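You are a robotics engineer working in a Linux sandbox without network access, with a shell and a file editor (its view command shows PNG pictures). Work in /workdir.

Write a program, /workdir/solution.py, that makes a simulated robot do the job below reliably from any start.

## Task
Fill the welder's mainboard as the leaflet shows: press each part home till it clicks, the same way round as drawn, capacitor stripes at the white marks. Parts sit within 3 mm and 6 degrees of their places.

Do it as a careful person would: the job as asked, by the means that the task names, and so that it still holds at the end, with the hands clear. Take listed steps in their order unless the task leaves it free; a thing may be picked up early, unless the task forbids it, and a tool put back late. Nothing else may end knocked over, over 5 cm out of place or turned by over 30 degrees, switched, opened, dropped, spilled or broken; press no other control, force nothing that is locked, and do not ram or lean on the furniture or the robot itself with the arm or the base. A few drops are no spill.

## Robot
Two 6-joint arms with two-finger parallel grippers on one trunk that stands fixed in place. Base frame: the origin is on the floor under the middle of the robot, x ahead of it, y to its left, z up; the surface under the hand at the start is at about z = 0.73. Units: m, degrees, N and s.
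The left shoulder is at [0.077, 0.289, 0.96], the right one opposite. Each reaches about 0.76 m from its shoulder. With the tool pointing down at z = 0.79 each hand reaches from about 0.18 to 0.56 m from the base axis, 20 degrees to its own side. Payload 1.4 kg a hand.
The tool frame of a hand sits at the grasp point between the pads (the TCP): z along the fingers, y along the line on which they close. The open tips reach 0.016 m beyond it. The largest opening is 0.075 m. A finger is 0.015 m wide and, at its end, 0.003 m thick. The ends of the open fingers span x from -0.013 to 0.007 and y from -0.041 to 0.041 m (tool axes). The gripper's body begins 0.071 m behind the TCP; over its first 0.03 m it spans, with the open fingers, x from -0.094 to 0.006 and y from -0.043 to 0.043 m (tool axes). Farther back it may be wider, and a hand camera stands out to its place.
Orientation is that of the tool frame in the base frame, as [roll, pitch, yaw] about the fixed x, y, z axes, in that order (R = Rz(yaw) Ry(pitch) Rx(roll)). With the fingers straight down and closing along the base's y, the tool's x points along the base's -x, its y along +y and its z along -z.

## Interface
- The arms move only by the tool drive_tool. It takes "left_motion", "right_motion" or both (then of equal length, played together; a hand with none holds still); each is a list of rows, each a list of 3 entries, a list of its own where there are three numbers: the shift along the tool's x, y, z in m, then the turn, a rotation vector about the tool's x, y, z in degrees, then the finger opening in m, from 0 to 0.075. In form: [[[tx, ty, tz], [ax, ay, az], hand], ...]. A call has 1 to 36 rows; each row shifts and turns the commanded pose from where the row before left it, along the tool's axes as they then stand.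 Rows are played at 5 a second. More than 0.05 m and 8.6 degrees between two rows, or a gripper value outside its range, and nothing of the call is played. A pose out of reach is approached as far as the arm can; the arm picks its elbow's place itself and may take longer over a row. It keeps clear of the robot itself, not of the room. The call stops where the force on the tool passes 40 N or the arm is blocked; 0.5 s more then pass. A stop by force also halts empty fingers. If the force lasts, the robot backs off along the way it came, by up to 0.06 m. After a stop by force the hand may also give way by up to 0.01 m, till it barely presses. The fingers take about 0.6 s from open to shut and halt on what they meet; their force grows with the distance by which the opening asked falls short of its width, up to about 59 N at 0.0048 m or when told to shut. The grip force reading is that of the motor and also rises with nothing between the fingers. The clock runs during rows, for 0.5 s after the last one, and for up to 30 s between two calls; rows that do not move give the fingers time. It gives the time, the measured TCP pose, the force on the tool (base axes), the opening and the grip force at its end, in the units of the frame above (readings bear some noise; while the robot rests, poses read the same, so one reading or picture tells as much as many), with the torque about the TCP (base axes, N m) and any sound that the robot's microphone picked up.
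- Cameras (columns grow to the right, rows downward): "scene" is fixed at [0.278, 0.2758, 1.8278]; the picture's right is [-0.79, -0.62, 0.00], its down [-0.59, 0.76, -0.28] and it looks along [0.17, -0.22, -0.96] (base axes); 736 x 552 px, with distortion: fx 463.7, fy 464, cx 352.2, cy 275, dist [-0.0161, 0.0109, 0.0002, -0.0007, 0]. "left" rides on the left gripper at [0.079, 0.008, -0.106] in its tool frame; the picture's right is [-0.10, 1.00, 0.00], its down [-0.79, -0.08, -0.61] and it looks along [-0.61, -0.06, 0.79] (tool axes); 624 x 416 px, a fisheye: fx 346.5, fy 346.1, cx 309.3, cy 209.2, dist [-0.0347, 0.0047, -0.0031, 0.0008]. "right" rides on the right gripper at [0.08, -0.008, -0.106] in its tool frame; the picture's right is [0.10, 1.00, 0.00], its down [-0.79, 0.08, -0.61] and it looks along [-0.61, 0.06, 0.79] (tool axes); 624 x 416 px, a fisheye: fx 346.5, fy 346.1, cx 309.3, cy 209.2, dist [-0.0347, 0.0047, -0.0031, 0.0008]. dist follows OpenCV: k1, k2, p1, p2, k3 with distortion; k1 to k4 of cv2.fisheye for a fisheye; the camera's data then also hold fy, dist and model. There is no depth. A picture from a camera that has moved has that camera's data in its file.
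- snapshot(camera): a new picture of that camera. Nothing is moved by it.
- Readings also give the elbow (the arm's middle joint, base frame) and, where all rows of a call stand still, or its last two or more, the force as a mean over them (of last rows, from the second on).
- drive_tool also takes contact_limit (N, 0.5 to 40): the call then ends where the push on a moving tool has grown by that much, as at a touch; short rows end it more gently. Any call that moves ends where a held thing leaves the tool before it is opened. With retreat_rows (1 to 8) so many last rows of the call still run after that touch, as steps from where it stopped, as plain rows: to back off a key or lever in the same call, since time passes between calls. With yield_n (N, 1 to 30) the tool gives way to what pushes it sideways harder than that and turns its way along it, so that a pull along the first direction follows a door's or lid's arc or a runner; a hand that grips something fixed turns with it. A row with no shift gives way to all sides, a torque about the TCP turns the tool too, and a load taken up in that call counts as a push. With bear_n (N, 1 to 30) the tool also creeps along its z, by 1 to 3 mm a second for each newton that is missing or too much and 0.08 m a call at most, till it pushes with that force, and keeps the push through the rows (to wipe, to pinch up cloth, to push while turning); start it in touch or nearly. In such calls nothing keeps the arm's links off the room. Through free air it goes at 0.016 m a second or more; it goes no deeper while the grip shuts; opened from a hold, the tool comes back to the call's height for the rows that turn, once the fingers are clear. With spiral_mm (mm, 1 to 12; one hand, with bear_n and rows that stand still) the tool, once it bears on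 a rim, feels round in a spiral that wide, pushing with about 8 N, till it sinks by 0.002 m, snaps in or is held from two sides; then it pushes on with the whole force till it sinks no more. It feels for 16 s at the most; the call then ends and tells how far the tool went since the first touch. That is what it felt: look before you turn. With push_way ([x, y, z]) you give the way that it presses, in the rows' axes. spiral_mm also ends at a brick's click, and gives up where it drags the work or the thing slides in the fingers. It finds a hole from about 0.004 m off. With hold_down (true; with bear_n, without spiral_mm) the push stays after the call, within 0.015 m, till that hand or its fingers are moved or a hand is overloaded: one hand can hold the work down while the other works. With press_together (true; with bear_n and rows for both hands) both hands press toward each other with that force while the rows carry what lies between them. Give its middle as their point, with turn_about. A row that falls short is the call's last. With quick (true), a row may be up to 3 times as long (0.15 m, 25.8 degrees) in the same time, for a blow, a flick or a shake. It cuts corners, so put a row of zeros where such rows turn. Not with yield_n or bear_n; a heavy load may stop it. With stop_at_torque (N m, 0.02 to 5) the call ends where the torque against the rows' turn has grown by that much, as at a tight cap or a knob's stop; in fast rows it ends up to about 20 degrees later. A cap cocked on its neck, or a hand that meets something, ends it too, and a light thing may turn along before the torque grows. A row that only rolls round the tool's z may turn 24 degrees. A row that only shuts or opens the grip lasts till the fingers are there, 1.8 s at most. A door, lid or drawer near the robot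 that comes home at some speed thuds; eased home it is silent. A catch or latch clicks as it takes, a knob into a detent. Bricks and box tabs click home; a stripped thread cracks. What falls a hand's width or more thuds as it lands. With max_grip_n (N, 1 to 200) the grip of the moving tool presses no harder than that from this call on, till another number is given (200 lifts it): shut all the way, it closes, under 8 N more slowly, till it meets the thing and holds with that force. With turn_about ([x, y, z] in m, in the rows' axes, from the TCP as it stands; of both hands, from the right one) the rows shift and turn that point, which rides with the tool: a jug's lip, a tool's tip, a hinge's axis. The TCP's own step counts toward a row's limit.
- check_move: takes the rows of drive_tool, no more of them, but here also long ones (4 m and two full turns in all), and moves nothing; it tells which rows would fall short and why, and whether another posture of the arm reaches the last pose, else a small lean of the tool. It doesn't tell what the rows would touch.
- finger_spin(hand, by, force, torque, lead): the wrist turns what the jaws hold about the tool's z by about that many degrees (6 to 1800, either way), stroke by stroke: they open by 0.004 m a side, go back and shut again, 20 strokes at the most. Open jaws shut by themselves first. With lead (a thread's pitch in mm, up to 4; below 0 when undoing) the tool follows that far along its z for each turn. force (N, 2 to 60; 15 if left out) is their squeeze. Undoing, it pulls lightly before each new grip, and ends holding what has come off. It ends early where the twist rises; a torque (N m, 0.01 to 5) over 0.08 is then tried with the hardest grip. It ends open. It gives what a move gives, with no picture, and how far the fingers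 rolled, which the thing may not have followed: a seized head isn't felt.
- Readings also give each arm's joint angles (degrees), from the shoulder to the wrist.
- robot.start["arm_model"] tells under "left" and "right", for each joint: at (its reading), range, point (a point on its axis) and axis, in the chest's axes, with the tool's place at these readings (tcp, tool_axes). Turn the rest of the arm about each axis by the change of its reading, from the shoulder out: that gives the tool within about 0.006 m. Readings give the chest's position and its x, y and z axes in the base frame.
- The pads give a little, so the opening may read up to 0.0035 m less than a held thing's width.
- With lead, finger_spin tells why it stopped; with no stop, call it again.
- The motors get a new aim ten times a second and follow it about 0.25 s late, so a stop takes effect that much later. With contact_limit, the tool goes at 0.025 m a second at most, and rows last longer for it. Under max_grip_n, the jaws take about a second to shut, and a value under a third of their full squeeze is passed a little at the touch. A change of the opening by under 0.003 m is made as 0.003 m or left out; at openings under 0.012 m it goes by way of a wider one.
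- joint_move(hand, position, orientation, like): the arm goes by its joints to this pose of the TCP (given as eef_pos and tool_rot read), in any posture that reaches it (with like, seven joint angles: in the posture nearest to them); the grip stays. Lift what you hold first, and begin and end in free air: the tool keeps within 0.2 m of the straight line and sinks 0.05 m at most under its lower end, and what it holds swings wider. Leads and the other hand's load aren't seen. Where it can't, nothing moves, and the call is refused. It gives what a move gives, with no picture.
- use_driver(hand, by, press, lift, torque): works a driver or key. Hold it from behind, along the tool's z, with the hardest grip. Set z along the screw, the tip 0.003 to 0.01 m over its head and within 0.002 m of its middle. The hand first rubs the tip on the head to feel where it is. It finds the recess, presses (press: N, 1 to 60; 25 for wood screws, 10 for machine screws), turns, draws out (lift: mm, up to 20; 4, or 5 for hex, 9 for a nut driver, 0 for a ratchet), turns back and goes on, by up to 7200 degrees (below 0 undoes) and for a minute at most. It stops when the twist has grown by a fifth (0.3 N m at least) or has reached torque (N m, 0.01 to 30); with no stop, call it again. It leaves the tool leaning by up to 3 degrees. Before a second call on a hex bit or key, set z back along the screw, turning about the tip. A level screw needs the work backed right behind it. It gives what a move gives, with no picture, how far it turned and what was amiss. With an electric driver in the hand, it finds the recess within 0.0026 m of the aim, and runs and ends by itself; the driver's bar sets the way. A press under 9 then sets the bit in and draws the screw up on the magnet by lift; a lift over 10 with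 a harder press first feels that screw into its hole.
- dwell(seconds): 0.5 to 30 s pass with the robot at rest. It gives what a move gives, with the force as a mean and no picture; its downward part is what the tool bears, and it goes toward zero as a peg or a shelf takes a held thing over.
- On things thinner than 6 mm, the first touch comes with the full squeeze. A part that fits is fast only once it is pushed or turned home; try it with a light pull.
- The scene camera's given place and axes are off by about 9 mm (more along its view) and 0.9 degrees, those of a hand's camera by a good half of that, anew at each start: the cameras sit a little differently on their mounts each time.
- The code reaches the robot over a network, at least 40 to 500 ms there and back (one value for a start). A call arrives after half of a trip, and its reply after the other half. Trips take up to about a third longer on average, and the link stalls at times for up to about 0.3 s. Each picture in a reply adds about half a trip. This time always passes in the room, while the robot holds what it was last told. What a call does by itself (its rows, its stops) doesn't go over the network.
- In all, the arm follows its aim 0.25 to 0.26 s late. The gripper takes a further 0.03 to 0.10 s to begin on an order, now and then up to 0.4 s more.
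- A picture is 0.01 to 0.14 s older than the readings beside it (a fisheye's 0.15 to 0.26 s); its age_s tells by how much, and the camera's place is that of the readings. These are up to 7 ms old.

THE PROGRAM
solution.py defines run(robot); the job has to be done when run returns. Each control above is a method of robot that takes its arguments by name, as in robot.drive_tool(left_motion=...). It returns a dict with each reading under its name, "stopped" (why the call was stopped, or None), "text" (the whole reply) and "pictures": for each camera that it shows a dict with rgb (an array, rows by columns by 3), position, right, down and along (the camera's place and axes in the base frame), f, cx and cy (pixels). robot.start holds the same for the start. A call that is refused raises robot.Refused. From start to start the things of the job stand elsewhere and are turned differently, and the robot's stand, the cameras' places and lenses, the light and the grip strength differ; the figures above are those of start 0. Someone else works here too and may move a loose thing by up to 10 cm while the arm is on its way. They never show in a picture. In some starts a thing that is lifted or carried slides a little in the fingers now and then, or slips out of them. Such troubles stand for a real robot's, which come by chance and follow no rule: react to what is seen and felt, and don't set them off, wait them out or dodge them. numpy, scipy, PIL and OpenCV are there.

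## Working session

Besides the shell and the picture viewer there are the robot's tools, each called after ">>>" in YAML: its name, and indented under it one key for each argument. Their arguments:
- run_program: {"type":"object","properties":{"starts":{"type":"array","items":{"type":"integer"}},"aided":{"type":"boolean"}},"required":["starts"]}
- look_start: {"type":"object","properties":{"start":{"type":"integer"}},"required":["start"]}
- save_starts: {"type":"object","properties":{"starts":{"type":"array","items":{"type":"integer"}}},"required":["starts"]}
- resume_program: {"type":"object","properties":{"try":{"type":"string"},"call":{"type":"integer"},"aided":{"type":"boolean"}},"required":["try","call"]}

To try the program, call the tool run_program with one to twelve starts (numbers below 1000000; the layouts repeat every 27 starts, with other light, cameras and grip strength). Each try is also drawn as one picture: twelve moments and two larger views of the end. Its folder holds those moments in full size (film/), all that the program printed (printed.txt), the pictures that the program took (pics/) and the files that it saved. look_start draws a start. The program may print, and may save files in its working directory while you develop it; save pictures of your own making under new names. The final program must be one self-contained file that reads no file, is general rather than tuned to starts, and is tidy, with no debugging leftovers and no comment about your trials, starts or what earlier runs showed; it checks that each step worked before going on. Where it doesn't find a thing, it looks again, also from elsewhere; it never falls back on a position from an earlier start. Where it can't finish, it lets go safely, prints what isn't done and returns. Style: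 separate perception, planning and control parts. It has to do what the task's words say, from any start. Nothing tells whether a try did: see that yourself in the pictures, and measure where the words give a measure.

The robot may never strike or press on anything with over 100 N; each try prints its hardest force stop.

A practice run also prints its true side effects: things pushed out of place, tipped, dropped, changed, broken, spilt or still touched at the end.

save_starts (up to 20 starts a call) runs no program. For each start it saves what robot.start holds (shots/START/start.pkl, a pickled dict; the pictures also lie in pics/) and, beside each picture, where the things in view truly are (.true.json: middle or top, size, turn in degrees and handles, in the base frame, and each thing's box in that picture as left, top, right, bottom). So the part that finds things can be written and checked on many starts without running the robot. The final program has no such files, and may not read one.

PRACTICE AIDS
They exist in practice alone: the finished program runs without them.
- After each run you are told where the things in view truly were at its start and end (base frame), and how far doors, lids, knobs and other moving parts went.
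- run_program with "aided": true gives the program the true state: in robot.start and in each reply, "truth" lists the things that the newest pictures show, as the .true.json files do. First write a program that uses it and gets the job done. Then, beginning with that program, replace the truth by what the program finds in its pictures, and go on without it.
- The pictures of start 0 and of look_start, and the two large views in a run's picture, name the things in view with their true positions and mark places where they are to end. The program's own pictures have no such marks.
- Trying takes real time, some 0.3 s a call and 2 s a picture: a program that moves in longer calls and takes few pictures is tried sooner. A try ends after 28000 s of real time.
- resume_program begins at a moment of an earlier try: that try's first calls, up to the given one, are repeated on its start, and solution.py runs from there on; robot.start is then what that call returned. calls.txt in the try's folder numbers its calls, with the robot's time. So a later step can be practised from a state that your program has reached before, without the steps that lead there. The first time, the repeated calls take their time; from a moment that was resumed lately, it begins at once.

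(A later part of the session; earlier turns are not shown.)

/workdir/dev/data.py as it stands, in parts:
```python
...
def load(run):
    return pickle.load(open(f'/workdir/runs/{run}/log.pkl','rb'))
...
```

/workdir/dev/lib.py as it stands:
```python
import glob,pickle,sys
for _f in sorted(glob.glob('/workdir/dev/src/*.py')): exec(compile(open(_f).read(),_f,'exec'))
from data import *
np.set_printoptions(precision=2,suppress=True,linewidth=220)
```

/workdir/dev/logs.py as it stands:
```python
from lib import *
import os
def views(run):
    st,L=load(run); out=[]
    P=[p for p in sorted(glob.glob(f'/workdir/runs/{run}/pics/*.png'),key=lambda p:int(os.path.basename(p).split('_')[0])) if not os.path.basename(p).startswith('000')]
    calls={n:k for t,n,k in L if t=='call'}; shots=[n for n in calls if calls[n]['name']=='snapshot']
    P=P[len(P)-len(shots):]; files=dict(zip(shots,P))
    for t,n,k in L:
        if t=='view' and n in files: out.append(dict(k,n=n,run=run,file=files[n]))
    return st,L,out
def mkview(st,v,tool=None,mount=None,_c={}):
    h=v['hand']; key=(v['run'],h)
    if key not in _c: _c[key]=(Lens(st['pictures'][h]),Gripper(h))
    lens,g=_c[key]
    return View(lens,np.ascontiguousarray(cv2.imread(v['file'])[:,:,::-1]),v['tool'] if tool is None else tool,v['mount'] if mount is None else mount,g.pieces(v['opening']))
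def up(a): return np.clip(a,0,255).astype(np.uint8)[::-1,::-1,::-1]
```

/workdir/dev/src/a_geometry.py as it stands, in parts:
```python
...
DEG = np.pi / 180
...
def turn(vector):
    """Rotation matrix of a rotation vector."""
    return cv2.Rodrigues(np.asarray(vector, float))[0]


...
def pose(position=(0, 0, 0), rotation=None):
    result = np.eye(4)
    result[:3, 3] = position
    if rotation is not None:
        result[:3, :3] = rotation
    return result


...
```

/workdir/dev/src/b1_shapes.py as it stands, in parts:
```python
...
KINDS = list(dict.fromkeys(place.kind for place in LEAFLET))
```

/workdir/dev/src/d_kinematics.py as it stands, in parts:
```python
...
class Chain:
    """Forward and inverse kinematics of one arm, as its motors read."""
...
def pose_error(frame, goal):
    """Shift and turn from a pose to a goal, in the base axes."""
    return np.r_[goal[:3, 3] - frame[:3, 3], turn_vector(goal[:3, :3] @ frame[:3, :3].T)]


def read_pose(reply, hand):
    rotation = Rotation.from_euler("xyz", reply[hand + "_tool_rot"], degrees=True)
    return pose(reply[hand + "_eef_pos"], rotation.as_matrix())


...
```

>>> run_program:
  starts: [0,1,3,4]

```text
start 0: the program ran to its end; ended at 303 s after 202 calls; force stops 0; side effects: none; picture: runs/010_start0/film.png
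truly, at the start (base frame, m): bus capacitor middle [0.546, 0.264, 0.755], turned -77.0 degrees; bus capacitor middle [0.67, 0.212, 0.755], turned -53.0 degrees; bus capacitor middle [0.564, 0.36, 0.755], turned -100.0 degrees; bus capacitor middle [0.558, 0.471, 0.755], turned -115.0 degrees; auxiliary transformer middle [0.532, -0.234, 0.751], turned -78.0 degrees; mains choke middle [0.661, -0.194, 0.753], turned -91.0 degrees; plug-in relay middle [0.398, 0.205, 0.747], turned -120.0 degrees; plug-in relay middle [0.368, 0.284, 0.747], turned -96.0 degrees; diode bridge middle [0.462, 0.386, 0.739], turned -110.0 degrees; clip-on heat sink middle [0.402, -0.161, 0.748], turned -86.0 degrees; clip-on heat sink middle [0.418, -0.315, 0.748], turned -100.0 degrees; gate driver card middle [0.368, -0.359, 0.752], turned -54.0 degrees; gate driver card middle [0.579, -0.382, 0.752], turned -83.0 degrees; board fuse middle [0.465, 0.319, 0.735], turned -112.0 degrees; board fuse middle [0.44, 0.242, 0.735], turned -84.0 degrees; fuse cover middle [0.422, 0.464, 0.742], turned -81.0 degrees
truly, at the end (base frame, m): bus capacitor middle [0.546, 0.264, 0.755], turned -77.0 degrees; bus capacitor middle [0.67, 0.212, 0.755], turned -53.0 degrees; bus capacitor middle [0.564, 0.36, 0.755], turned -100.0 degrees; bus capacitor middle [0.558, 0.471, 0.755], turned -115.0 degrees; auxiliary transformer middle [0.532, -0.234, 0.751], turned -78.0 degrees; mains choke middle [0.661, -0.194, 0.753], turned -91.0 degrees; plug-in relay middle [0.398, 0.205, 0.747], turned -120.0 degrees; plug-in relay middle [0.368, 0.284, 0.747], turned -96.0 degrees; diode bridge middle [0.462, 0.386, 0.739], turned -110.0 degrees; clip-on heat sink middle [0.402, -0.161, 0.748], turned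 -86.0 degrees; clip-on heat sink middle [0.418, -0.315, 0.748], turned -100.0 degrees; gate driver card middle [0.368, -0.359, 0.752], turned -54.0 degrees; gate driver card middle [0.579, -0.382, 0.752], turned -83.0 degrees; board fuse middle [0.465, 0.319, 0.735], turned -112.0 degrees; board fuse middle [0.482, 0.149, 0.772], turned -90.0 degrees; fuse cover middle [0.468, 0.146, 0.774], turned -90.0 degrees
] [-6.3, 2.4, 8.8]
  4N [ 4.42 -1.65  6.24 -0.62  0.56 -0.12] [-1.5, 0.9, 12.1] False
  obs 0.82 0.81 dgrip [-0.04  0.08 -0.01 -0.04 -0.01  0.09]
  contact [ 4.54 -0.28  6.8  -0.59  0.66  0.21]
  press 10 [ 4.32  1.22  8.9  -0.65  0.87  0.45] [-1.6, 0.7, 17.6] False None
  press 17 [ 4.49  1.82  6.2  -0.6   0.93  0.5 ] [-1.0, 1.3, 23.5] False None
  press 24 [ 1.71  3.11 -3.55 -0.31  1.64  0.54] [2.1, -1.1, 27.6] False None
  press 31 [ 7.88  1.39  4.95 -0.54  0.31  0.49] [-0.9, -0.3, 1.4] False None
  obs 0.81 0.53 dgrip [  0.11  -3.26   1.97 -10.69   0.07   0.05]
  pressed [ 3.67 -0.31  5.3  -0.46 11.16  0.23]
  obs 0.79 0.8 dgrip [-0.23 -0.53  0.83 -2.07  0.24  0.61]
  aim [-1.3  2.9  8.3] [-0.5  0.4  1.4] [ 0.4 -0.6  5.6] [-0.2  0.5  1.3] [-2.2 -0.7  7.6] [-0.2  0.5 -1.1] [-0.89 -2.18  7.2  -1.49  2.   -0.42]
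  lowered [-0.32 -5.02  2.63 -1.32  2.53 -0.74] [-7.3, 3.6, 9.0]
  4N [-0.46 -3.83  1.99 -1.23  2.62 -0.52] [-1.6, 0.8, 10.5] False
  obs 0.8 0.48 dgrip [-0.27 -0.05 -0.48  2.35 -0.04  0.73]
  contact [ 1.23 -3.37  3.1  -1.18 -0.05  0.25]
  press 10 [-0.12 -4.77  5.11 -1.02  0.05  0.  ] [-0.5, -0.5, 16.8] False None
  press 17 [-3.25 -3.79  1.87  0.11  0.23 -0.08] [-1.7, 0.5, 22.8] False None
  press 24 [-7.51 -1.29 -4.4   1.48  0.97 -0.44] [0.2, -1.8, 28.2] False None
  press 31 [ 1.09 -4.1   5.75  2.76 -1.55 -0.73] [-0.5, 0.1, 2.2] False None
  obs 0.79 0.74 dgrip [ 0.12  0.45  0.03 -0.3  -1.26  0.56]
  pressed [ 1.03 -3.35  4.31  1.43 -1.1  -0.04]
  obs 0.8 0.69 dgrip [-0.28 -0.22  0.13  0.29  0.27  0.6 ]
  aim [-4.6 -4.1  4.8] [-1.5 -1.5  1.6] [0.4 0.6 2.5] [-0.4 -2.2  2.2] [-0.9  0.5  2. ] [1.3 0.8 2.7] [-1.61 -1.39  1.88  1.   -0.31 -0.1 ]
  lowered [-0.96 -1.61  1.11  1.04 -0.2  -0.23] [-6.7, 3.2, 7.6]
  4N [-1.15 -1.75  0.63  1.   -0.18 -0.21] [-0.2, 0.1, 10.9] False
  obs 0.8 0.69 dgrip [ 0.23  0.07 -0.02 -0.37 -0.36 -0.44]
  contact [-0.23 -2.24  2.5   0.63  0.05 -0.77]
  press 10 [-1.72 -4.92  4.42  0.65  0.15 -1.12] [-2.9, -0.2, 16.9] False None
  press 17 [-3.39 -3.17  2.03  0.61  0.57 -0.98] [-3.6, 1.4, 25.6] False None
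  press 24 [-8.8  -2.66 -3.93  0.83  1.7  -1.04] [-2.7, 2.1, 28.4] False None
  press 31 [ 0.82 -3.06  6.41  0.39 -0.36 -0.48] [-0.4, 0.4, 0.4] False None
  obs 0.8 0.71 dgrip [ 0.02  0.06 -0.06  0.23  0.01 -0.05]
  pressed [ 0.23 -2.66  5.25  0.32 -0.38 -0.48]
  relaxed [ 0.33 -2.37  5.28  0.31 -0.38 -0.48]
  obs 0.77 0.7 dgrip [ 0.06 -0.37 -3.71  2.75  2.28  0.3 ]
  open [ 0.24 -2.78  1.9   2.65 -3.22 -0.2 ]
cpu 27

start 1: the program ran to its end; ended at 484 s after 311 calls; force stops 0; side effects: none; picture: runs/010_start1/film.png
truly, at the start (base frame, m): bus capacitor middle [0.567, 0.251, 0.755], turned -78.0 degrees; bus capacitor middle [0.592, 0.368, 0.755], turned -116.0 degrees; bus capacitor middle [0.591, 0.429, 0.755], turned -94.0 degrees; bus capacitor middle [0.6, 0.511, 0.755], turned -74.0 degrees; auxiliary transformer middle [0.613, -0.206, 0.751], turned -70.0 degrees; mains choke middle [0.566, -0.284, 0.753], turned -61.0 degrees; plug-in relay middle [0.395, 0.207, 0.747], turned -82.0 degrees; plug-in relay middle [0.505, 0.258, 0.747], turned -73.0 degrees; diode bridge middle [0.33, 0.337, 0.739], turned -120.0 degrees; clip-on heat sink middle [0.4, -0.131, 0.748], turned -97.0 degrees; clip-on heat sink middle [0.533, -0.189, 0.748], turned -105.0 degrees; gate driver card middle [0.489, -0.276, 0.752], turned -78.0 degrees; gate driver card middle [0.563, -0.395, 0.752], turned -124.0 degrees; board fuse middle [0.504, 0.323, 0.735], turned -85.0 degrees; board fuse middle [0.472, 0.381, 0.735], turned -108.0 degrees; fuse cover middle [0.482, 0.506, 0.742], turned -77.0 degrees
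truly, at the end (base frame, m): bus capacitor middle [0.594, 0.054, 0.785], turned -97.0 degrees; bus capacitor middle [0.592, 0.368, 0.755], turned -116.0 degrees; bus capacitor middle [0.591, 0.429, 0.755], turned -94.0 degrees; bus capacitor middle [0.6, 0.511, 0.755], turned -74.0 degrees; auxiliary transformer middle [0.613, -0.206, 0.751], turned -70.0 degrees; mains choke middle [0.566, -0.284, 0.753], turned -61.0 degrees; plug-in relay middle [0.395, 0.207, 0.747], turned -82.0 degrees; plug-in relay middle [0.531, 0.112, 0.78], turned -90.0 degrees; diode bridge middle [0.531, 0.06, 0.774], turned -90.0 degrees; clip-on heat sink middle [0.4, -0.131, 0.748], turned -97.0 degrees; clip-on heat sink middle [0.533, -0.189, 0.748], turned -105.0 degrees; gate driver card middle [0.489, -0.276, 0.752], turned -78.0 degrees; gate driver card middle [0.563, -0.395, 0.752], turned -124.0 degrees; board fuse middle [0.504, 0.323, 0.735], turned -85.0 degrees; board fuse middle [0.472, 0.381, 0.735], turned -108.0 degrees; fuse cover middle [0.482, 0.506, 0.742], turned -77.0 degrees
] [7.3, -3.0, -7.3]
  4N [-3.93  5.66 -7.53 -0.12  1.64 -0.  ] [0.3, -0.5, 7.9] False
  obs 0.65 0.82 dgrip [ 0.12  0.13 -0.01  0.17 -0.04 -0.33]
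  contact [-3.92  3.72 -6.31 -0.43  1.23 -0.53]
  press 10 [-5.41  2.97 -0.77 -0.23  1.36 -0.66] [-0.7, -0.4, 13.2] False None
  press 17 [-3.27  3.89  1.28 -0.53  1.02 -0.39] [2.7, -0.8, 1.1] False None
  press 24 [-3.25  3.63  1.08 -0.64  0.81 -0.41] [1.8, -1.8, 0.0] False None
  press 31 [-3.19  3.54  1.23 -0.67  0.45 -0.47] [1.7, -1.0, 0.0] False None
  obs 0.62 0.81 dgrip [ 0.19  0.28  0.07  0.08 -0.03 -0.27]
  pressed [-3.36  3.23  0.23 -0.8   0.5  -0.82]
  obs 0.64 0.83 dgrip [-0.28 -0.25 -0.06 -0.07  0.09  0.5 ]
  aim [-2.   2.8 -6.2] [-1.8  3.  -5.1] [-2.5  1.9 -5.1] [-2.6  1.6 -5.1] [-1.3  3.8 -5.3] [-2.4  1.8 -5.1] [-2.05  2.91 -4.95 -0.47  1.71  0.19]
  lowered [-4.36  2.57 -5.27 -0.4   1.73  0.  ] [6.6, -2.7, -7.0]
  4N [-5.27  3.14 -6.58 -0.22  1.84  0.01] [3.6, -1.7, 7.6] False
  obs 0.63 0.82 dgrip [-0.32 -0.3   0.03 -0.05  0.08  0.41]
  contact [-4.25  4.05 -5.95 -0.16  1.77  0.6 ]
  press 10 [-5.05  5.04 -0.84  0.02  1.91  0.6 ] [2.9, -0.9, 14.3] False None
  press 17 [-6.98  7.7  -3.71  0.41  2.31  0.71] [0.0, -0.4, 20.2] False None
  press 24 [-3.83  3.4   0.66 -0.25  1.35  0.61] [-1.8, 1.7, 0.5] False None
  press 31 [-3.15  5.08  0.87 -0.48  0.83  0.79] [2.0, -1.2, 1.5] False None
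  obs 0.63 0.82 dgrip [ 0.72  0.81  0.06  0.36 -0.19 -1.16]
  pressed [-3.09  3.09  0.26 -0.82  0.42 -0.61]
  obs 0.65 0.82 dgrip [-0.45 -0.45 -0.08 -0.27  0.22  0.73]
  aim [-1.8  2.7 -6.2] [-1.6  2.9 -5.5] [-2.   2.6 -5.4] [-2.4  1.7 -5.4] [-2.1  2.3 -5.3] [-2.8  0.9 -5.3] [-2.75  1.5  -5.21  0.18  1.61  0.  ]
  lowered [-3.71  4.28 -5.48  0.21  1.65  0.18] [11.4, -5.2, -7.2]
  4N [-4.76  4.31 -7.04  0.5   1.75  0.03] [1.6, -1.9, 7.6] False
  obs 0.65 0.81 dgrip [-0.35 -0.46  0.05 -0.12  0.04  0.42]
  contact [-4.3   4.16 -5.84  0.44  1.73  0.59]
  press 10 [-5.12  5.51 -0.84  0.54  1.93  0.67] [2.8, -0.4, 12.2] False None
  press 17 [-8.59  5.09 -3.85  0.94  2.38  0.43] [0.1, 0.7, 21.1] False None
  press 24 [-3.92  2.98  1.04  0.27  1.36  0.55] [-4.2, 1.6, 0.2] False None
  press 31 [-4.11  2.9   0.82  0.15  0.89  0.58] [-4.8, 1.4, 0.1] False None
  obs 0.63 0.82 dgrip [ 0.84  0.98 -0.03  0.25 -0.2  -1.19]
  pressed [-3.03  2.97  0.03 -0.18  0.63 -0.61]
  relaxed [-1.9   5.02  0.08 -0.36  0.66 -0.42]
  obs 0.65 0.65 dgrip [ 0.17  1.1   1.85  4.07 -1.57  0.56]
  open [-1.76  2.71  2.07 -1.87 -3.47 -0.11]
cpu 38

start 3: the program ran to its end; ended at 503 s after 316 calls; force stops 0; side effects: none; picture: runs/010_start3/film.png
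truly, at the start (base frame, m): bus capacitor middle [0.602, 0.265, 0.755], turned -125.0 degrees; bus capacitor middle [0.618, 0.353, 0.755], turned -55.0 degrees; bus capacitor middle [0.52, 0.38, 0.755], turned -73.0 degrees; bus capacitor middle [0.624, 0.474, 0.755], turned -106.0 degrees; auxiliary transformer middle [0.591, -0.248, 0.751], turned -112.0 degrees; mains choke middle [0.659, -0.327, 0.753], turned -88.0 degrees; plug-in relay middle [0.474, 0.259, 0.747], turned -62.0 degrees; plug-in relay middle [0.477, 0.323, 0.747], turned -83.0 degrees; diode bridge middle [0.31, 0.384, 0.739], turned -112.0 degrees; clip-on heat sink middle [0.381, -0.224, 0.748], turned -64.0 degrees; clip-on heat sink middle [0.433, -0.271, 0.748], turned -68.0 degrees; gate driver card middle [0.528, -0.266, 0.752], turned -111.0 degrees; gate driver card middle [0.571, -0.369, 0.752], turned -89.0 degrees; board fuse middle [0.52, 0.279, 0.735], turned -67.0 degrees; board fuse middle [0.402, 0.356, 0.735], turned -67.0 degrees; fuse cover middle [0.519, 0.449, 0.742], turned -87.0 degrees
truly, at the end (base frame, m): bus capacitor middle [0.602, 0.265, 0.755], turned -125.0 degrees; bus capacitor middle [0.618, 0.353, 0.755], turned -55.0 degrees; bus capacitor middle [0.52, 0.38, 0.755], turned -73.0 degrees; bus capacitor middle [0.624, 0.474, 0.755], turned -106.0 degrees; auxiliary transformer middle [0.591, -0.248, 0.751], turned -112.0 degrees; mains choke middle [0.659, -0.327, 0.753], turned -88.0 degrees; plug-in relay middle [0.474, 0.259, 0.747], turned -62.0 degrees; plug-in relay middle [0.477, 0.323, 0.747], turned -83.0 degrees; diode bridge middle [0.31, 0.384, 0.739], turned -112.0 degrees; clip-on heat sink middle [0.381, -0.224, 0.748], turned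 -64.0 degrees; clip-on heat sink middle [0.532, -0.04, 0.778], turned -91.0 degrees; gate driver card middle [0.528, -0.266, 0.752], turned -111.0 degrees; gate driver card middle [0.571, -0.369, 0.752], turned -89.0 degrees; board fuse middle [0.52, 0.279, 0.735], turned -67.0 degrees; board fuse middle [0.402, 0.356, 0.735], turned -67.0 degrees; fuse cover middle [0.519, 0.449, 0.742], turned -87.0 degrees
0.25  0.02 -0.15 -0.21 -0.69]
  contact [ -7.69  -0.67 -18.35  -0.19   1.62  -1.98]
  press 10 [-8.28 -1.6   1.73 -0.36  1.73 -1.92] [-4.9, -0.7, 14.6] False None
  press 17 [-10.27  -3.5   -0.17  -0.67   2.04  -1.98] [-1.1, 1.9, 22.6] False None
  press 24 [-14.51  -4.32  -6.5   -1.25   2.69  -1.77] [1.1, 2.4, 28.3] False None
  press 31 [-6.76 -0.95  2.8  -0.2   1.3  -2.25] [-3.4, -2.0, 0.3] False None
  obs 0.82 0.83 dgrip [-0.03  0.18 -0.04 -0.08  0.16  0.63]
  pressed [-7.19 -0.46  2.56 -0.09  1.52 -1.45]
  obs 0.82 0.8 dgrip [ 0.06 -0.35  0.1  -0.14 -0.17 -0.36]
  aim [ -1.5   3.  -18.3] [ -1.4   4.  -18.1] [ -2.3   4.2 -18. ] [ -1.6   3.2 -18. ] [ -1.6   3.3 -18. ] [ -1.3   2.6 -18. ] [ -1.34   2.44 -17.88  -0.21   1.5   -1.65]
  lowered [ -7.53  -0.32 -18.18  -0.19   1.56  -1.69] [4.4, 4.6, -11.0]
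  4N [ -8.78  -0.57 -19.59  -0.35   1.81  -1.67] [-9.3, -4.9, 7.5] False
  obs 0.75 0.8 dgrip [-0.01 -0.18 -0.1  -0.56  0.02 -0.28]
  contact [ -7.96  -0.6  -18.4   -0.25   2.09  -1.93]
  press 10 [-9.36 -0.79  1.84 -0.4   2.2  -1.88] [-3.1, -1.5, 13.3] False None
  press 17 [-11.31  -0.21   0.99  -0.61   2.32  -1.64] [-3.1, -0.8, 21.3] False None
  press 24 [-16.08  -2.65  -6.31  -1.3    3.22  -1.59] [0.1, 1.2, 27.7] False None
  press 31 [-7.91  0.15  3.16 -0.26  1.77 -2.15] [1.6, 1.1, 0.9] False None
  obs 0.81 0.82 dgrip [-0.05  0.27  0.06  0.37  0.17  0.4 ]
  pressed [-7.49 -0.36  2.71 -0.22  1.66 -1.82]
  obs 0.81 0.82 dgrip [-0.01  0.21 -0.12  0.09 -0.03  0.42]
  aim [ -1.2   3.2 -18.4] [ -1.1   3.1 -18.1] [ -1.4   3.1 -18. ] [ -0.6   2.1 -17.9] [ -1.7   3.9 -18.2] [ -1.2   3.2 -18.3] [ -1.13   2.93 -18.29  -0.17   1.46  -1.33]
  lowered [ -7.8    0.42 -18.38  -0.12   1.5   -1.32] [9.2, 5.8, -10.9]
  4N [ -8.87  -0.73 -19.57  -0.36   1.7   -1.4 ] [-2.5, -1.7, 7.9] False
  obs 0.71 0.81 dgrip [ 0.05  0.   -0.    0.12 -0.02 -0.92]
  contact [ -7.45  -0.69 -18.5   -0.12   1.25  -2.25]
  press 10 [-8.74 -0.55  1.41 -0.24  1.36 -2.09] [-1.5, -0.4, 13.8] False None
  press 17 [-9.72 -1.25  0.67 -0.42  1.53 -2.11] [-2.8, -1.0, 22.3] False None
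  press 24 [-6.61 -0.36  2.94 -0.05  1.06 -2.46] [0.1, 0.2, 0.1] False None
  press 31 [-7.03  0.06  2.81 -0.01  0.88 -2.49] [3.8, 2.3, 0.9] False None
  obs 0.82 0.8 dgrip [ 0.19 -0.79  0.05 -1.29 -0.19 -0.1 ]
  pressed [-7.96 -0.56  2.63 -0.4   2.4  -2.67]
  relaxed [-6.64 -1.89  2.42 -0.33  2.4  -2.93]
  obs 0.82 0.85 dgrip [-0.31  1.48 -0.33  1.15  0.05  0.45]
  open [-6.42 -0.38  2.25 -0.32  1.16 -2.13]
cpu 35

start 4: the program ran to its end; ended at 354 s after 219 calls; force stops 0; side effects: none; picture: runs/010_start4/film.png
truly, at the start (base frame, m): bus capacitor middle [0.573, 0.232, 0.755], turned -79.0 degrees; bus capacitor middle [0.654, 0.267, 0.755], turned -65.0 degrees; bus capacitor middle [0.541, 0.399, 0.755], turned -92.0 degrees; bus capacitor middle [0.601, 0.404, 0.755], turned -126.0 degrees; auxiliary transformer middle [0.6, -0.22, 0.751], turned -96.0 degrees; mains choke middle [0.543, -0.311, 0.753], turned -101.0 degrees; plug-in relay middle [0.4, 0.192, 0.747], turned -94.0 degrees; plug-in relay middle [0.572, 0.334, 0.747], turned -76.0 degrees; diode bridge middle [0.424, 0.385, 0.739], turned -96.0 degrees; clip-on heat sink middle [0.438, -0.255, 0.748], turned -110.0 degrees; clip-on heat sink middle [0.493, -0.324, 0.748], turned -92.0 degrees; gate driver card middle [0.448, -0.316, 0.752], turned -68.0 degrees; gate driver card middle [0.526, -0.418, 0.752], turned -66.0 degrees; board fuse middle [0.313, 0.178, 0.735], turned -111.0 degrees; board fuse middle [0.377, 0.262, 0.735], turned -92.0 degrees; fuse cover middle [0.481, 0.496, 0.742], turned -105.0 degrees
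truly, at the end (base frame, m): bus capacitor middle [0.573, 0.232, 0.755], turned -79.0 degrees; bus capacitor middle [0.654, 0.267, 0.755], turned -65.0 degrees; bus capacitor middle [0.541, 0.399, 0.755], turned -92.0 degrees; bus capacitor middle [0.601, 0.404, 0.755], turned -126.0 degrees; auxiliary transformer middle [0.594, -0.058, 0.784], turned -89.0 degrees; mains choke middle [0.543, -0.311, 0.753], turned -101.0 degrees; plug-in relay middle [0.4, 0.192, 0.747], turned -94.0 degrees; plug-in relay middle [0.572, 0.334, 0.747], turned -76.0 degrees; diode bridge middle [0.424, 0.385, 0.739], turned -96.0 degrees; clip-on heat sink middle [0.438, -0.255, 0.748], turned -110.0 degrees; clip-on heat sink middle [0.493, -0.324, 0.748], turned -92.0 degrees; gate driver card middle [0.448, -0.316, 0.752], turned -68.0 degrees; gate driver card middle [0.544, -0.106, 0.783], turned -90.0 degrees; board fuse middle [0.313, 0.178, 0.735], turned -111.0 degrees; board fuse middle [0.377, 0.262, 0.735], turned -92.0 degrees; fuse cover middle [0.481, 0.496, 0.742], turned -105.0 degrees
d [ 0.38  0.51  0.35 -0.37 -0.11 -0.07] [-1.2, -1.3, 4.1]
  4N [-0.41  0.55 -0.67 -0.41 -0.01 -0.06] [3.0, 1.3, 10.0] False
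  obs 0.76 0.88 dgrip [ 0.18  0.21 -0.04  0.27 -0.13 -0.61]
  contact [ 0.7   0.44  0.57 -0.27 -0.37 -0.83]
  press 10 [-0.89  1.26  4.04 -0.5  -0.19 -0.59] [-1.4, -0.3, 15.7] False None
  press 17 [-2.89 -0.5   1.97 -0.68  0.35 -0.65] [-5.0, -2.5, 21.4] False None
  press 24 [ 1.03  1.85  6.53 -0.1  -0.61 -0.92] [1.9, 0.9, 0.4] False None
  press 31 [ 1.48  0.69  6.    0.1  -0.88 -1.11] [-4.6, -2.3, -0.5] False None
  obs 0.77 0.89 dgrip [-0.17  0.29  0.03  0.35  0.23  0.12]
  pressed [ 1.35  0.84  5.58  0.2  -1.35 -0.85]
  obs 0.78 0.87 dgrip [-0.13  0.27 -0.05  0.03  0.07  0.48]
  aim [-1.3  0.3  0. ] [ 0.7 -0.2  2.4] [-3.2 -0.4  1. ] [-0.2 -0.1  2.1] [-0.2  -0.11  2.09 -0.24 -0.14 -0.14]
  lowered [ 1.04 -1.04  0.97 -0.32 -0.12 -0.28] [-3.8, -1.9, 2.9]
  4N [ 0.09 -0.84 -0.38 -0.48 -0.05 -0.18] [1.2, 0.2, 9.2] False
  obs 0.76 0.86 dgrip [-0.12 -0.82  0.14 -0.47  0.15  0.31]
  contact [-0.04 -0.92  0.85 -0.13  0.52 -0.08]
  press 10 [-0.73 -2.21  4.79 -0.18  0.73 -0.1 ] [2.0, 0.8, 15.6] False None
  press 17 [-3.26 -2.59  2.25 -0.43  1.24  0.03] [-3.6, -2.8, 20.4] False None
  press 24 [ 0.69 -0.58  6.96  0.1   0.19 -0.17] [6.0, 2.6, 0.3] False None
  press 31 [ 0.81 -0.77  6.82  0.3   0.   -0.36] [5.3, 3.1, 1.5] False None
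  obs 0.78 0.88 dgrip [ 0.15  0.38 -0.    0.37 -0.14 -0.41]
  pressed [ 0.65 -0.89  5.9  -0.09 -0.38 -0.58]
  obs 0.79 0.87 dgrip [-0.11  0.36 -0.07  0.14  0.09  0.19]
  aim [-1.5 -0.2  0.2] [ 1.1 -0.9  1.8] [-2.6  0.5  1. ] [ 1.6 -0.2  2.5] [-1.1  0.   1.3] [ 0.1 -1.5  1.6] [-1.05  1.42  1.93  0.69 -0.01 -0.14]
  lowered [-0.64  0.17  0.24  0.74  0.19 -0.24] [-0.6, -0.6, 2.8]
  4N [-0.97 -0.7  -1.27  0.5   0.15 -0.31] [1.4, 0.8, 8.7] False
  obs 0.78 0.88 dgrip [ 0.06 -0.25  0.04 -0.08 -0.05  0.  ]
  contact [-0.85  0.82 -0.38  0.61  0.2  -0.18]
  press 10 [-2.45  2.16  2.94  0.4   0.33  0.16] [3.9, 2.9, 15.3] False None
  press 17 [-5.77 -0.09 -0.67  0.08  1.05  0.2 ] [1.2, -0.2, 21.1] False None
  press 24 [-0.3   1.82  5.26  0.65 -0.21  0.15] [2.5, 0.7, 1.5] False None
  press 31 [-0.08  1.29  5.28  0.75 -0.49  0.3 ] [2.0, 0.5, 0.6] False None
  obs 0.78 0.88 dgrip [ 0.01  0.31 -0.06  0.08 -0.01 -0.23]
  pressed [-0.26  0.65  4.52  0.58 -0.51  0.08]
  relaxed [-0.94  2.08  4.61  0.59 -0.51  0.24]
  obs 0.77 0.89 dgrip [ 0.52 -0.55 -2.42 -0.02 -0.58  0.83]
  open [-0.87  0.19  2.17  0.02 -0.47  0.92]
cpu 55
```

```bash
cd /workdir/runs; cut -c1-210 010_start1/printed.txt | head -75; echo; grep -n "" 010_start1/calls.txt | sed -n 20,70p | tr '\n' ';'
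```

```text
left missing {'four-way terminal': 1, 'two-way terminal': 1, 'snubber': 2, 'heat sink': 2, 'gate card': 2, 'choke': 1, 'transformer': 1}
D1 left tilt 20
  look [ 3.54 -1.05  1.15 -0.27  0.11 -0.36] 0.92 z -1.7
  down [-0.27 -0.86  0.46 -0.08 -0.15  0.04] [ 0.05  0.48  0.39 -0.26  0.96 -0.25] 0.9
  shut 33.3 50.9
  obs 0.79 0.78 dgrip [-0.51 -3.02  2.43  0.94  0.88 -1.12]
  hover [-1.98  0.38 27.54  0.87 -1.14 -0.84]
  obs 0.8 0.84 dgrip [-0.17  1.82 -2.23 -2.09 -0.1   0.48]
  aim [1.6 0.3 4.5] [0.7 0.  4.8] [ 0.2 -0.6  4.5] [0.  0.7 4.4] [0.4 0.  3.7] [-0.2 -0.5  3.6] [ 0.47  0.68  3.58 -0.02  1.9  -0.11]
  lowered [ 1.22  0.5   2.52 -0.    2.04 -0.1 ] [-2.5, 0.3, 1.5]
  4N [-0.34  1.73 -1.58  0.29  2.43 -0.11] [4.8, -2.5, 6.5] False
  obs 0.77 0.86 dgrip [-0.05  0.22  0.01  0.35  0.29  0.58]
  contact [ 1.01  0.85 -1.05  0.38  1.95  0.57]
  obs 0.77 0.86 dgrip [ 0.05  0.05 -0.04 -0.07  0.32  0.36]
  aim [-0.1  1.5 -0.8] [-1.  -0.2 -0.7] [ 1.   0.8 -0.1] [ 0.7  0.8 -0.3] [-0.5 -1.8 -0.1] [0.9 0.8 0.2] [-1.27  1.12  0.14  0.29  0.91 -0.08]
  lowered [-1.42  1.06  0.22  0.4   0.92 -0.1 ] [-3.2, 1.7, 2.0]
  4N [-2.65  0.57 -1.4   0.52  1.05 -0.22] [2.1, -1.8, 6.6] False
  obs 0.78 0.86 dgrip [-0.13 -0.87  0.44 -0.32  0.04  0.28]
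  contact [-2.88  0.8  -0.33  0.34  1.26  0.2 ]
  obs 0.78 0.88 dgrip [ 0.18  0.77 -0.45  0.1  -0.04 -0.41]
  aim [ 0.   0.7 -0.7] [ 0.7 -0.2 -0.4] [-1.7  0.5 -0. ] [0.2 1.7 0.3] [-0.5 -1.2  0.7] [ 0.1 -0.7  0.9] [-0.01 -0.16  1.31 -0.1   0.41 -0.22]
  lowered [-0.78 -1.04  0.02  0.13  0.59 -0.33] [-4.8, 1.6, 1.7]
  4N [-0.82  0.84 -1.22  0.21  0.74 -0.19] [2.6, -0.5, 7.3] False
  obs 0.77 0.87 dgrip [ 0.01  0.63 -0.32  0.23  0.07  0.05]
  contact [-0.05 -0.47 -1.01  0.04  0.37 -0.18]
  press 10 [-1.66 -2.18  3.12  0.2   0.42 -0.41] [3.5, -2.5, 14.0] False None
  press 17 [-3.53  0.2   0.36  0.48  0.84 -0.33] [3.0, -2.2, 20.5] False None
  press 24 [-6.44  1.68 -4.08  0.96  1.47 -0.43] [0.9, -0.1, 27.7] False None
  press 31 [ 0.06 -1.69  4.47 -0.04  0.06 -0.23] [2.7, -1.8, 0.3] False None
  obs 0.77 0.86 dgrip [ 0.32  0.79 -0.42  0.02 -0.72 -0.76]
  pressed [ 0.81 -0.73  3.6  -0.66  0.14 -0.94]
  obs 0.79 0.86 dgrip [-0.12 -1.14  0.52 -0.59 -0.02  0.03]
  aim [0.1 1.6 6.9] [ 0.4 -2.   6.4] [ 1.2 -0.2  6.3] [-0.1 -1.1  6. ] [-0.3 -0.6  5.8] [-0.1  0.3  3.6] [-0.15  0.38  3.6   0.18  0.59  0.03]
  lowered [ 0.59 -0.84  2.88  0.2   0.62 -0.02] [0.3, -1.2, 3.3]
  4N [-0.34  1.51 -1.69  0.45  1.04  0.12] [5.7, -4.1, 7.9] False
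  obs 0.77 0.85 dgrip [-0.21 -0.27  0.21  0.12  0.43  0.76]
  contact [ 0.25  1.94 -0.86  0.76  0.86  0.9 ]
  press 10 [-0.23  3.25  3.08  0.86  1.1   0.95] [0.2, -0.2, 13.2] False None
  press 17 [-1.19  3.88  1.96  1.02  1.26  0.88] [1.0, -1.1, 21.1] False None
  press 24 [-5.49  4.5  -3.7   1.35  2.    0.73] [0.3, -1.1, 26.1] False None
  press 31 [0.85 1.54 4.73 0.4  0.64 0.9 ] [-0.4, -0.4, 0.2] False None
  obs 0.77 0.87 dgrip [-0.05  0.1  -0.01 -0.12  0.26  0.36]
  pressed [0.44 1.92 4.08 0.72 0.83 1.23]
  obs 0.77 0.82 dgrip [-0.   -0.51  0.26 -0.16 -0.11 -0.07]
  aim [-0.7  1.5  0.6] [-0.9  0.1 -0.4] [1.6 0.3 3.2] [-0.8 -1.5  3. ] [0.6 1.9 3.1] [-0.3 -0.6  3. ] [-0.37 -0.49  3.56 -0.54  0.19  0.07]
  lowered [ 0.29 -0.03  1.96 -0.36  0.38  0.18] [-1.4, 0.4, 2.6]
  4N [-1.06  0.24 -0.99 -0.16  0.65  0.05] [1.6, -0.9, 7.9] False
  obs 0.77 0.86 dgrip [ 0.24  1.24 -0.58  0.54 -0.29 -0.48]
  contact [ 0.66 -0.64 -0.95 -0.71  0.01 -0.4 ]
  press 10 [ 0.5   0.85  2.95 -0.63  0.02 -0.32] [1.2, -1.4, 15.6] False None
  press 17 [-2.12  0.68  0.92 -0.35  0.25 -0.51] [0.8, -0.8, 21.3] False None
  press 24 [-5.07  2.   -2.41  0.01  0.71 -0.53] [4.7, -2.6, 27.6] False None
  press 31 [ 1.26 -0.69  4.68 -0.99 -0.7  -0.38] [3.1, -2.2, 1.4] False None
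  obs 0.77 0.86 dgrip [ 0.08  0.14 -0.09 -0.08 -0.08 -0.36]
  pressed [ 0.87 -0.74  4.11 -0.96 -0.52 -0.76]
  relaxed [ 1.16 -0.66  4.09 -1.07 -0.51 -0.69]
  obs 0.76 0.88 dgrip [ -0.47  -0.52  -1.18 -10.22   0.7    0.5 ]
  open [ 0.37 -0.26  2.97  0.02  9.68 -0.35]
K2 left tilt 20
  look [ 2.57 -1.97 -1.01  0.47  0.78 -1.3 ] 0.87 z 0.3
  down [-0.92  0.47 -0.71  0.01  0.3  -0.05] [ 0.5  -1.01 -0.04  0.32 -0.46 -1.3 ] 0.84
  shut 29.1 50.7
  obs 0.7 0.91 dgrip [-0.47 -2.86  1.26 -4.83 -0.12  0.83]
  hover [-5.61 -2.25 22.71 -0.18  4.92  0.56]
  obs 0.73 0.9 dgrip [ 0.04 -0.55  0.2  -0.9   0.05 -0.19]
  aim [-0.7  1.9  3.5] [-0.6  1.4  2. ] [-0.9 -0.4  1.8] [ 0.2 -0.8  1.9] [-0.9  0.8  1.8] [ 1.4 -1.8  2.6] [-0.55  2.29  2.29 -0.17  1.23  0.22]
  lowered [-0.73  0.04  1.36 -0.04  1.26  0.06] [-3.7, 1.5, 3.1]
  4N [-0.81  1.42  0.51 -0.08  1.43  0.07] [-3.8, 1.3, 8.2] False
  obs 0.72 0.89 dgrip [-0.01 -0.13  0.02 -0.09  0.02  0.2 ]
  contact [-0.26  0.66  1.34 -0.29  1.27  0.36]
  obs 0.72 0.88 dgrip [ 0.14  0.29 -0.1   0.37 -0.21 -0.59]
  aim [1.7 2.1 2.4] [-2.  -0.6  2.1] [1.1 0.2 2.5] [-0.2 -0.2  2.6] [-0.18 -0.21  2.58 -0.63  0.25  0.09]
  lowered [ 1.03  1.31  1.51 -0.6   0.41  0.22] [0.4, -0.4, 2.6]
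  4N [ 0.26  0.43  0.62 -0.54  0.45  0.1 ] [1.7, -1.2, 9.6] False
  obs 0.72 0.89 dgrip [ 0.08  0.02 -0.03 -0.17 -0.09 -0.19]

20:20 45.8 s drive_tool;21:21 45.9 s snapshot;22:22 47.8 s drive_tool;23:23 54.1 s drive_tool;24:24 54.3 s snapshot;25:25 57.0 s drive_tool;26:26 57.2 s snapshot;27:27 59.1 s drive_tool;28:28 60.6 s drive_tool;29:29 62.2 s drive_tool;30:30 63.7 s drive_tool;31:31 65.2 s drive_tool;32:32 66.7 s drive_tool;33:33 68.8 s drive_tool;34:34 70.5 s drive_tool;35:35 70.7 s snapshot;36:36 72.7 s drive_tool;37:37 74.6 s drive_tool;38:38 74.8 s snapshot;39:39 76.8 s drive_tool;40:40 78.3 s drive_tool;41:41 79.8 s drive_tool;42:42 81.3 s drive_tool;43:43 82.8 s drive_tool;44:44 84.5 s drive_tool;45:45 86.6 s drive_tool;46:46 88.3 s drive_tool;47:47 88.5 s snapshot;48:48 90.5 s drive_tool;49:49 92.2 s drive_tool;50:50 92.4 s snapshot;51:51 94.3 s drive_tool;52:52 95.8 s drive_tool;53:53 97.4 s drive_tool;54:54 98.9 s drive_tool;55:55 100.4 s drive_tool;56:56 101.9 s drive_tool;57:57 104.0 s drive_tool;58:58 105.7 s drive_tool;59:59 105.9 s snapshot;60:60 108.1 s drive_tool;61:61 109.8 s drive_tool;62:62 111.5 s drive_tool;63:63 112.8 s drive_tool;64:64 113.8 s joint_move;65:65 115.0 s dwell;66:66 115.2 s snapshot;67:67 117.2 s drive_tool;68:68 118.9 s drive_tool;69:69 119.1 s snapshot;70:70 121.0 s drive_tool;
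```

View /workdir/runs/010_start1/film.png

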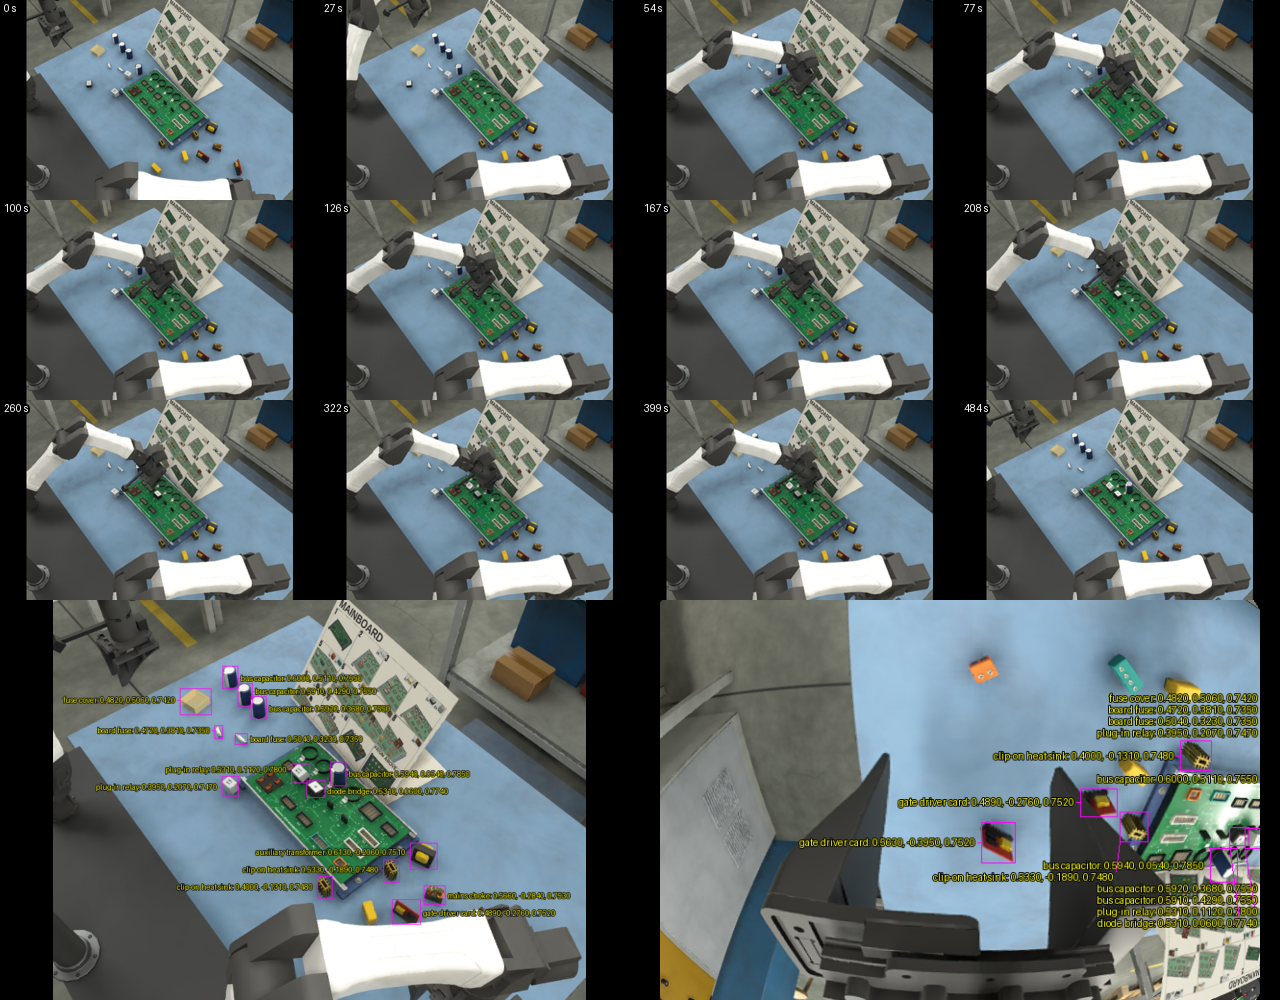

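```bash
cd /workdir/dev; python3 - <<'E'
from logs import *
import re,collections
st,L=load('010_start1')
C={n:k for t,n,k in L if t=='call'}
print(list(C[62]['reply'].keys()))
for n in (62,63): print(n,C[n]['name'],C[n]['args'],'\n',C[n]['reply']['text'])
cnt=collections.Counter()
for s in (0,1,3,4):
    for t,n,k in load(f'010_start{s}')[1]:
        if t=='call':
            for l in k['reply']['text'].split('\n'):
                cnt[re.sub(r'-?[\d.]+','#',l)[:200]]+=1
for l,c in cnt.most_common(): print(c,l)
E
```

```text
['stopped', 'text', 'clock', 'left_eef_pos', 'left_tool_rot', 'left_force', 'left_ft_torque', 'left_opening', 'left_finger_force', 'left_joint angles', 'left_elbow', 'right_eef_pos', 'right_tool_rot', 'right_force', 'right_ft_torque', 'right_opening', 'right_finger_force', 'right_joint angles', 'right_elbow', "left joints allow a turn about the tool's z of", 'chest position', 'chest axes', 'pictures']
62 drive_tool {'left_motion': [[[0.0067, 0.0028, 0.0061], [-0.58, 1.28, 0.11], 0.0], [[0.0067, 0.0027, 0.006], [-0.58, 1.28, 0.12], 0.0], [[0.0066, 0.0028, 0.006], [-0.58, 1.28, 0.11], 0.0], [[0.0066, 0.0027, 0.0061], [-0.58, 1.29, 0.11], 0.0], [[-0.0, -0.0, -0.0], [-0.0, -0.0, -0.0], 0.0]]} 
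 clock: 111.5
left_eef_pos: [0.523, 0.0664, 0.7726]
left_tool_rot: [-178.7, 15.7, -179.2]
left_force: [0.9, -0.1, 27.7]
left_ft_torque: [0.31, 0.05, 0.03]
left_opening: 0.033
left_finger_force: 50.2
left_joint angles: [26.5, 62.0, 0.0, 57.3, 46.1, 96.0, 26.4]
left_elbow: [0.2859, 0.1871, 1.084]
right_eef_pos: [0.3209, -0.4613, 0.9618]
right_tool_rot: [-179.6, 0.6, -179.6]
right_force: [-2.1, 0.7, -0.3]
right_ft_torque: [-0.03, -0.05, 0.03]
right_opening: 0.0749
right_finger_force: 0.1
right_joint angles: [-27.8, 15.3, 0.0, 91.2, 72.8, 90.1, -28.1]
right_elbow: [0.1391, -0.342, 1.2148]
left joints allow a turn about the tool's z of: [150.0, -90.0]
chest position: [-0.0004, -0.0, 0.9602]
chest axes: [[1.0, 0.0, 0.0005], [0.0, 1.0, 0.0001], [-0.0005, -0.0001, 1.0]]
63 drive_tool {'left_motion': [[[0.0063, 0.0022, 0.0063], [-0.56, 1.22, 0.14], 0.0], [[0.0062, 0.0022, 0.0063], [-0.55, 1.23, 0.14], 0.0], [[0.0061, 0.0022, 0.0063], [-0.56, 1.23, 0.13], 0.0], [[0.0062, 0.0022, 0.0063], [-0.55, 1.22, 0.14], 0.0], [[-0.0, -0.0, -0.0], [-0.0, 0.0, 0.0], 0.0]]} 
 clock: 112.8
left_eef_pos: [0.5284, 0.0635, 0.7804]
left_tool_rot: [-177.9, 17.0, -178.8]
left_force: [-0.7, 0.0, 3.3]
left_ft_torque: [0.16, 0.02, 0.03]
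left_opening: 0.033
left_finger_force: 51.0
left_joint angles: [26.5, 61.3, 0.0, 57.0, 45.5, 95.9, 26.5]
left_elbow: [0.2851, 0.188, 1.087]
right_eef_pos: [0.3211, -0.4615, 0.9619]
right_tool_rot: [-179.5, 0.6, -179.6]
right_force: [0.3, 0.4, 0.3]
right_ft_torque: [0.01, -0.03, 0.0]
right_opening: 0.0749
right_finger_force: 0.1
right_joint angles: [-27.8, 15.3, 0.0, 91.2, 72.7, 90.1, -28.2]
right_elbow: [0.1391, -0.342, 1.2148]
left joints allow a turn about the tool's z of: [150.0, -90.0]
chest position: [-0.0001, 0.0001, 0.9602]
chest axes: [[1.0, 0.0001, 0.0001], [-0.0001, 1.0, 0.0], [-0.0001, 0.0, 1.0]]
stops so far: 1
stopped in row 4 (left hand): the arm was blocked (hand on something outside); the commanded pose is now the measured one
837 clock: #
837 left_eef_pos: [#, #, #]
837 left_tool_rot: [#, #, #]
837 left_force: [#, #, #]
837 left_ft_torque: [#, #, #]
837 left_opening: #
837 left_finger_force: #
837 left_joint angles: [#, #, #, #, #, #, #]
837 left_elbow: [#, #, #]
837 right_eef_pos: [#, #, #]
837 right_tool_rot: [#, #, #]
837 right_force: [#, #, #]
837 right_ft_torque: [#, #, #]
837 right_opening: #
837 right_finger_force: #
837 right_joint angles: [#, #, #, #, #, #, #]
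837 right_elbow: [#, #, #]
837 chest position: [#, #, #]
837 chest axes: [[#, #, #], [#, #, #], [#, #, #]]
669 stops so far: #
368 right joints allow a turn about the tool's z of: [#, #]
353 left joints allow a turn about the tool's z of: [#, #]
211 taken
59 left_mean force: [#, #, #]
59 right_mean force: [#, #, #]
23 stopped in row # (right hand): the arm was blocked; the commanded pose is now the measured one
19 stopped in row # (left hand): the arm was blocked; the commanded pose is now the measured one
5 heard: snap
5 stopped in row # (left hand): the arm was blocked (hand on something outside); the commanded pose is now the measured one
3 stopped in row # (right hand): the arm was blocked (hand on something outside); the commanded pose is now the measured one
1 heard: pop
```

```bash
cd /workdir/dev; python3 - <<'E'
from logs import *
for s in (0,1,3,4):
    st,L=load(f'010_start{s}'); h='left' if s<2 else 'right'; ch=Chain(st,h); aim=None; print('start',s)
    for t,n,k in L:
        if t in('down','seated'): print('   ',n,t,KINDS[k['kind']].name if t=='down' else '')
        if t!='call': continue
        r=k['reply']
        if k['name']=='joint_move' and k['args']['hand']==h: aim=pose(k['args']['position'],Rotation.from_euler('xyz',k['args']['orientation'],degrees=True).as_matrix())
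        if k['name']=='drive_tool':
            A=[]
            for a,b,w in k['args'][h+'_motion']: aim=aim@pose(a,turn(np.radians(b))); A.append(aim)
            P=read_pose(prev,h); f=lambda T:(lambda e:'%.0fmm/%.0fdeg'%(np.linalg.norm(e[:3])*1e3,np.linalg.norm(e[3:])/DEG))(pose_error(P,T))
            if 'heard' in r['text'] or r['stopped']: print(n,[l[:45] for l in r['text'].split('\n') if 'heard' in l or 'stopped in' in l],[f(T) for T in A],r[h+'_force'],r.get('heard'))
        prev=r
E
```

```text
start 0Traceback (most recent call last):
  File "<stdin>", line 12, in <module>
  File "/workdir/dev/src/d_kinematics.py", line 70, in read_pose
    rotation = Rotation.from_euler("xyz", reply[hand + "_tool_rot"], degrees=True)
                                          ~~~~~^^^^^^^^^^^^^^^^^^^^
KeyError: 'left_tool_rot'
```

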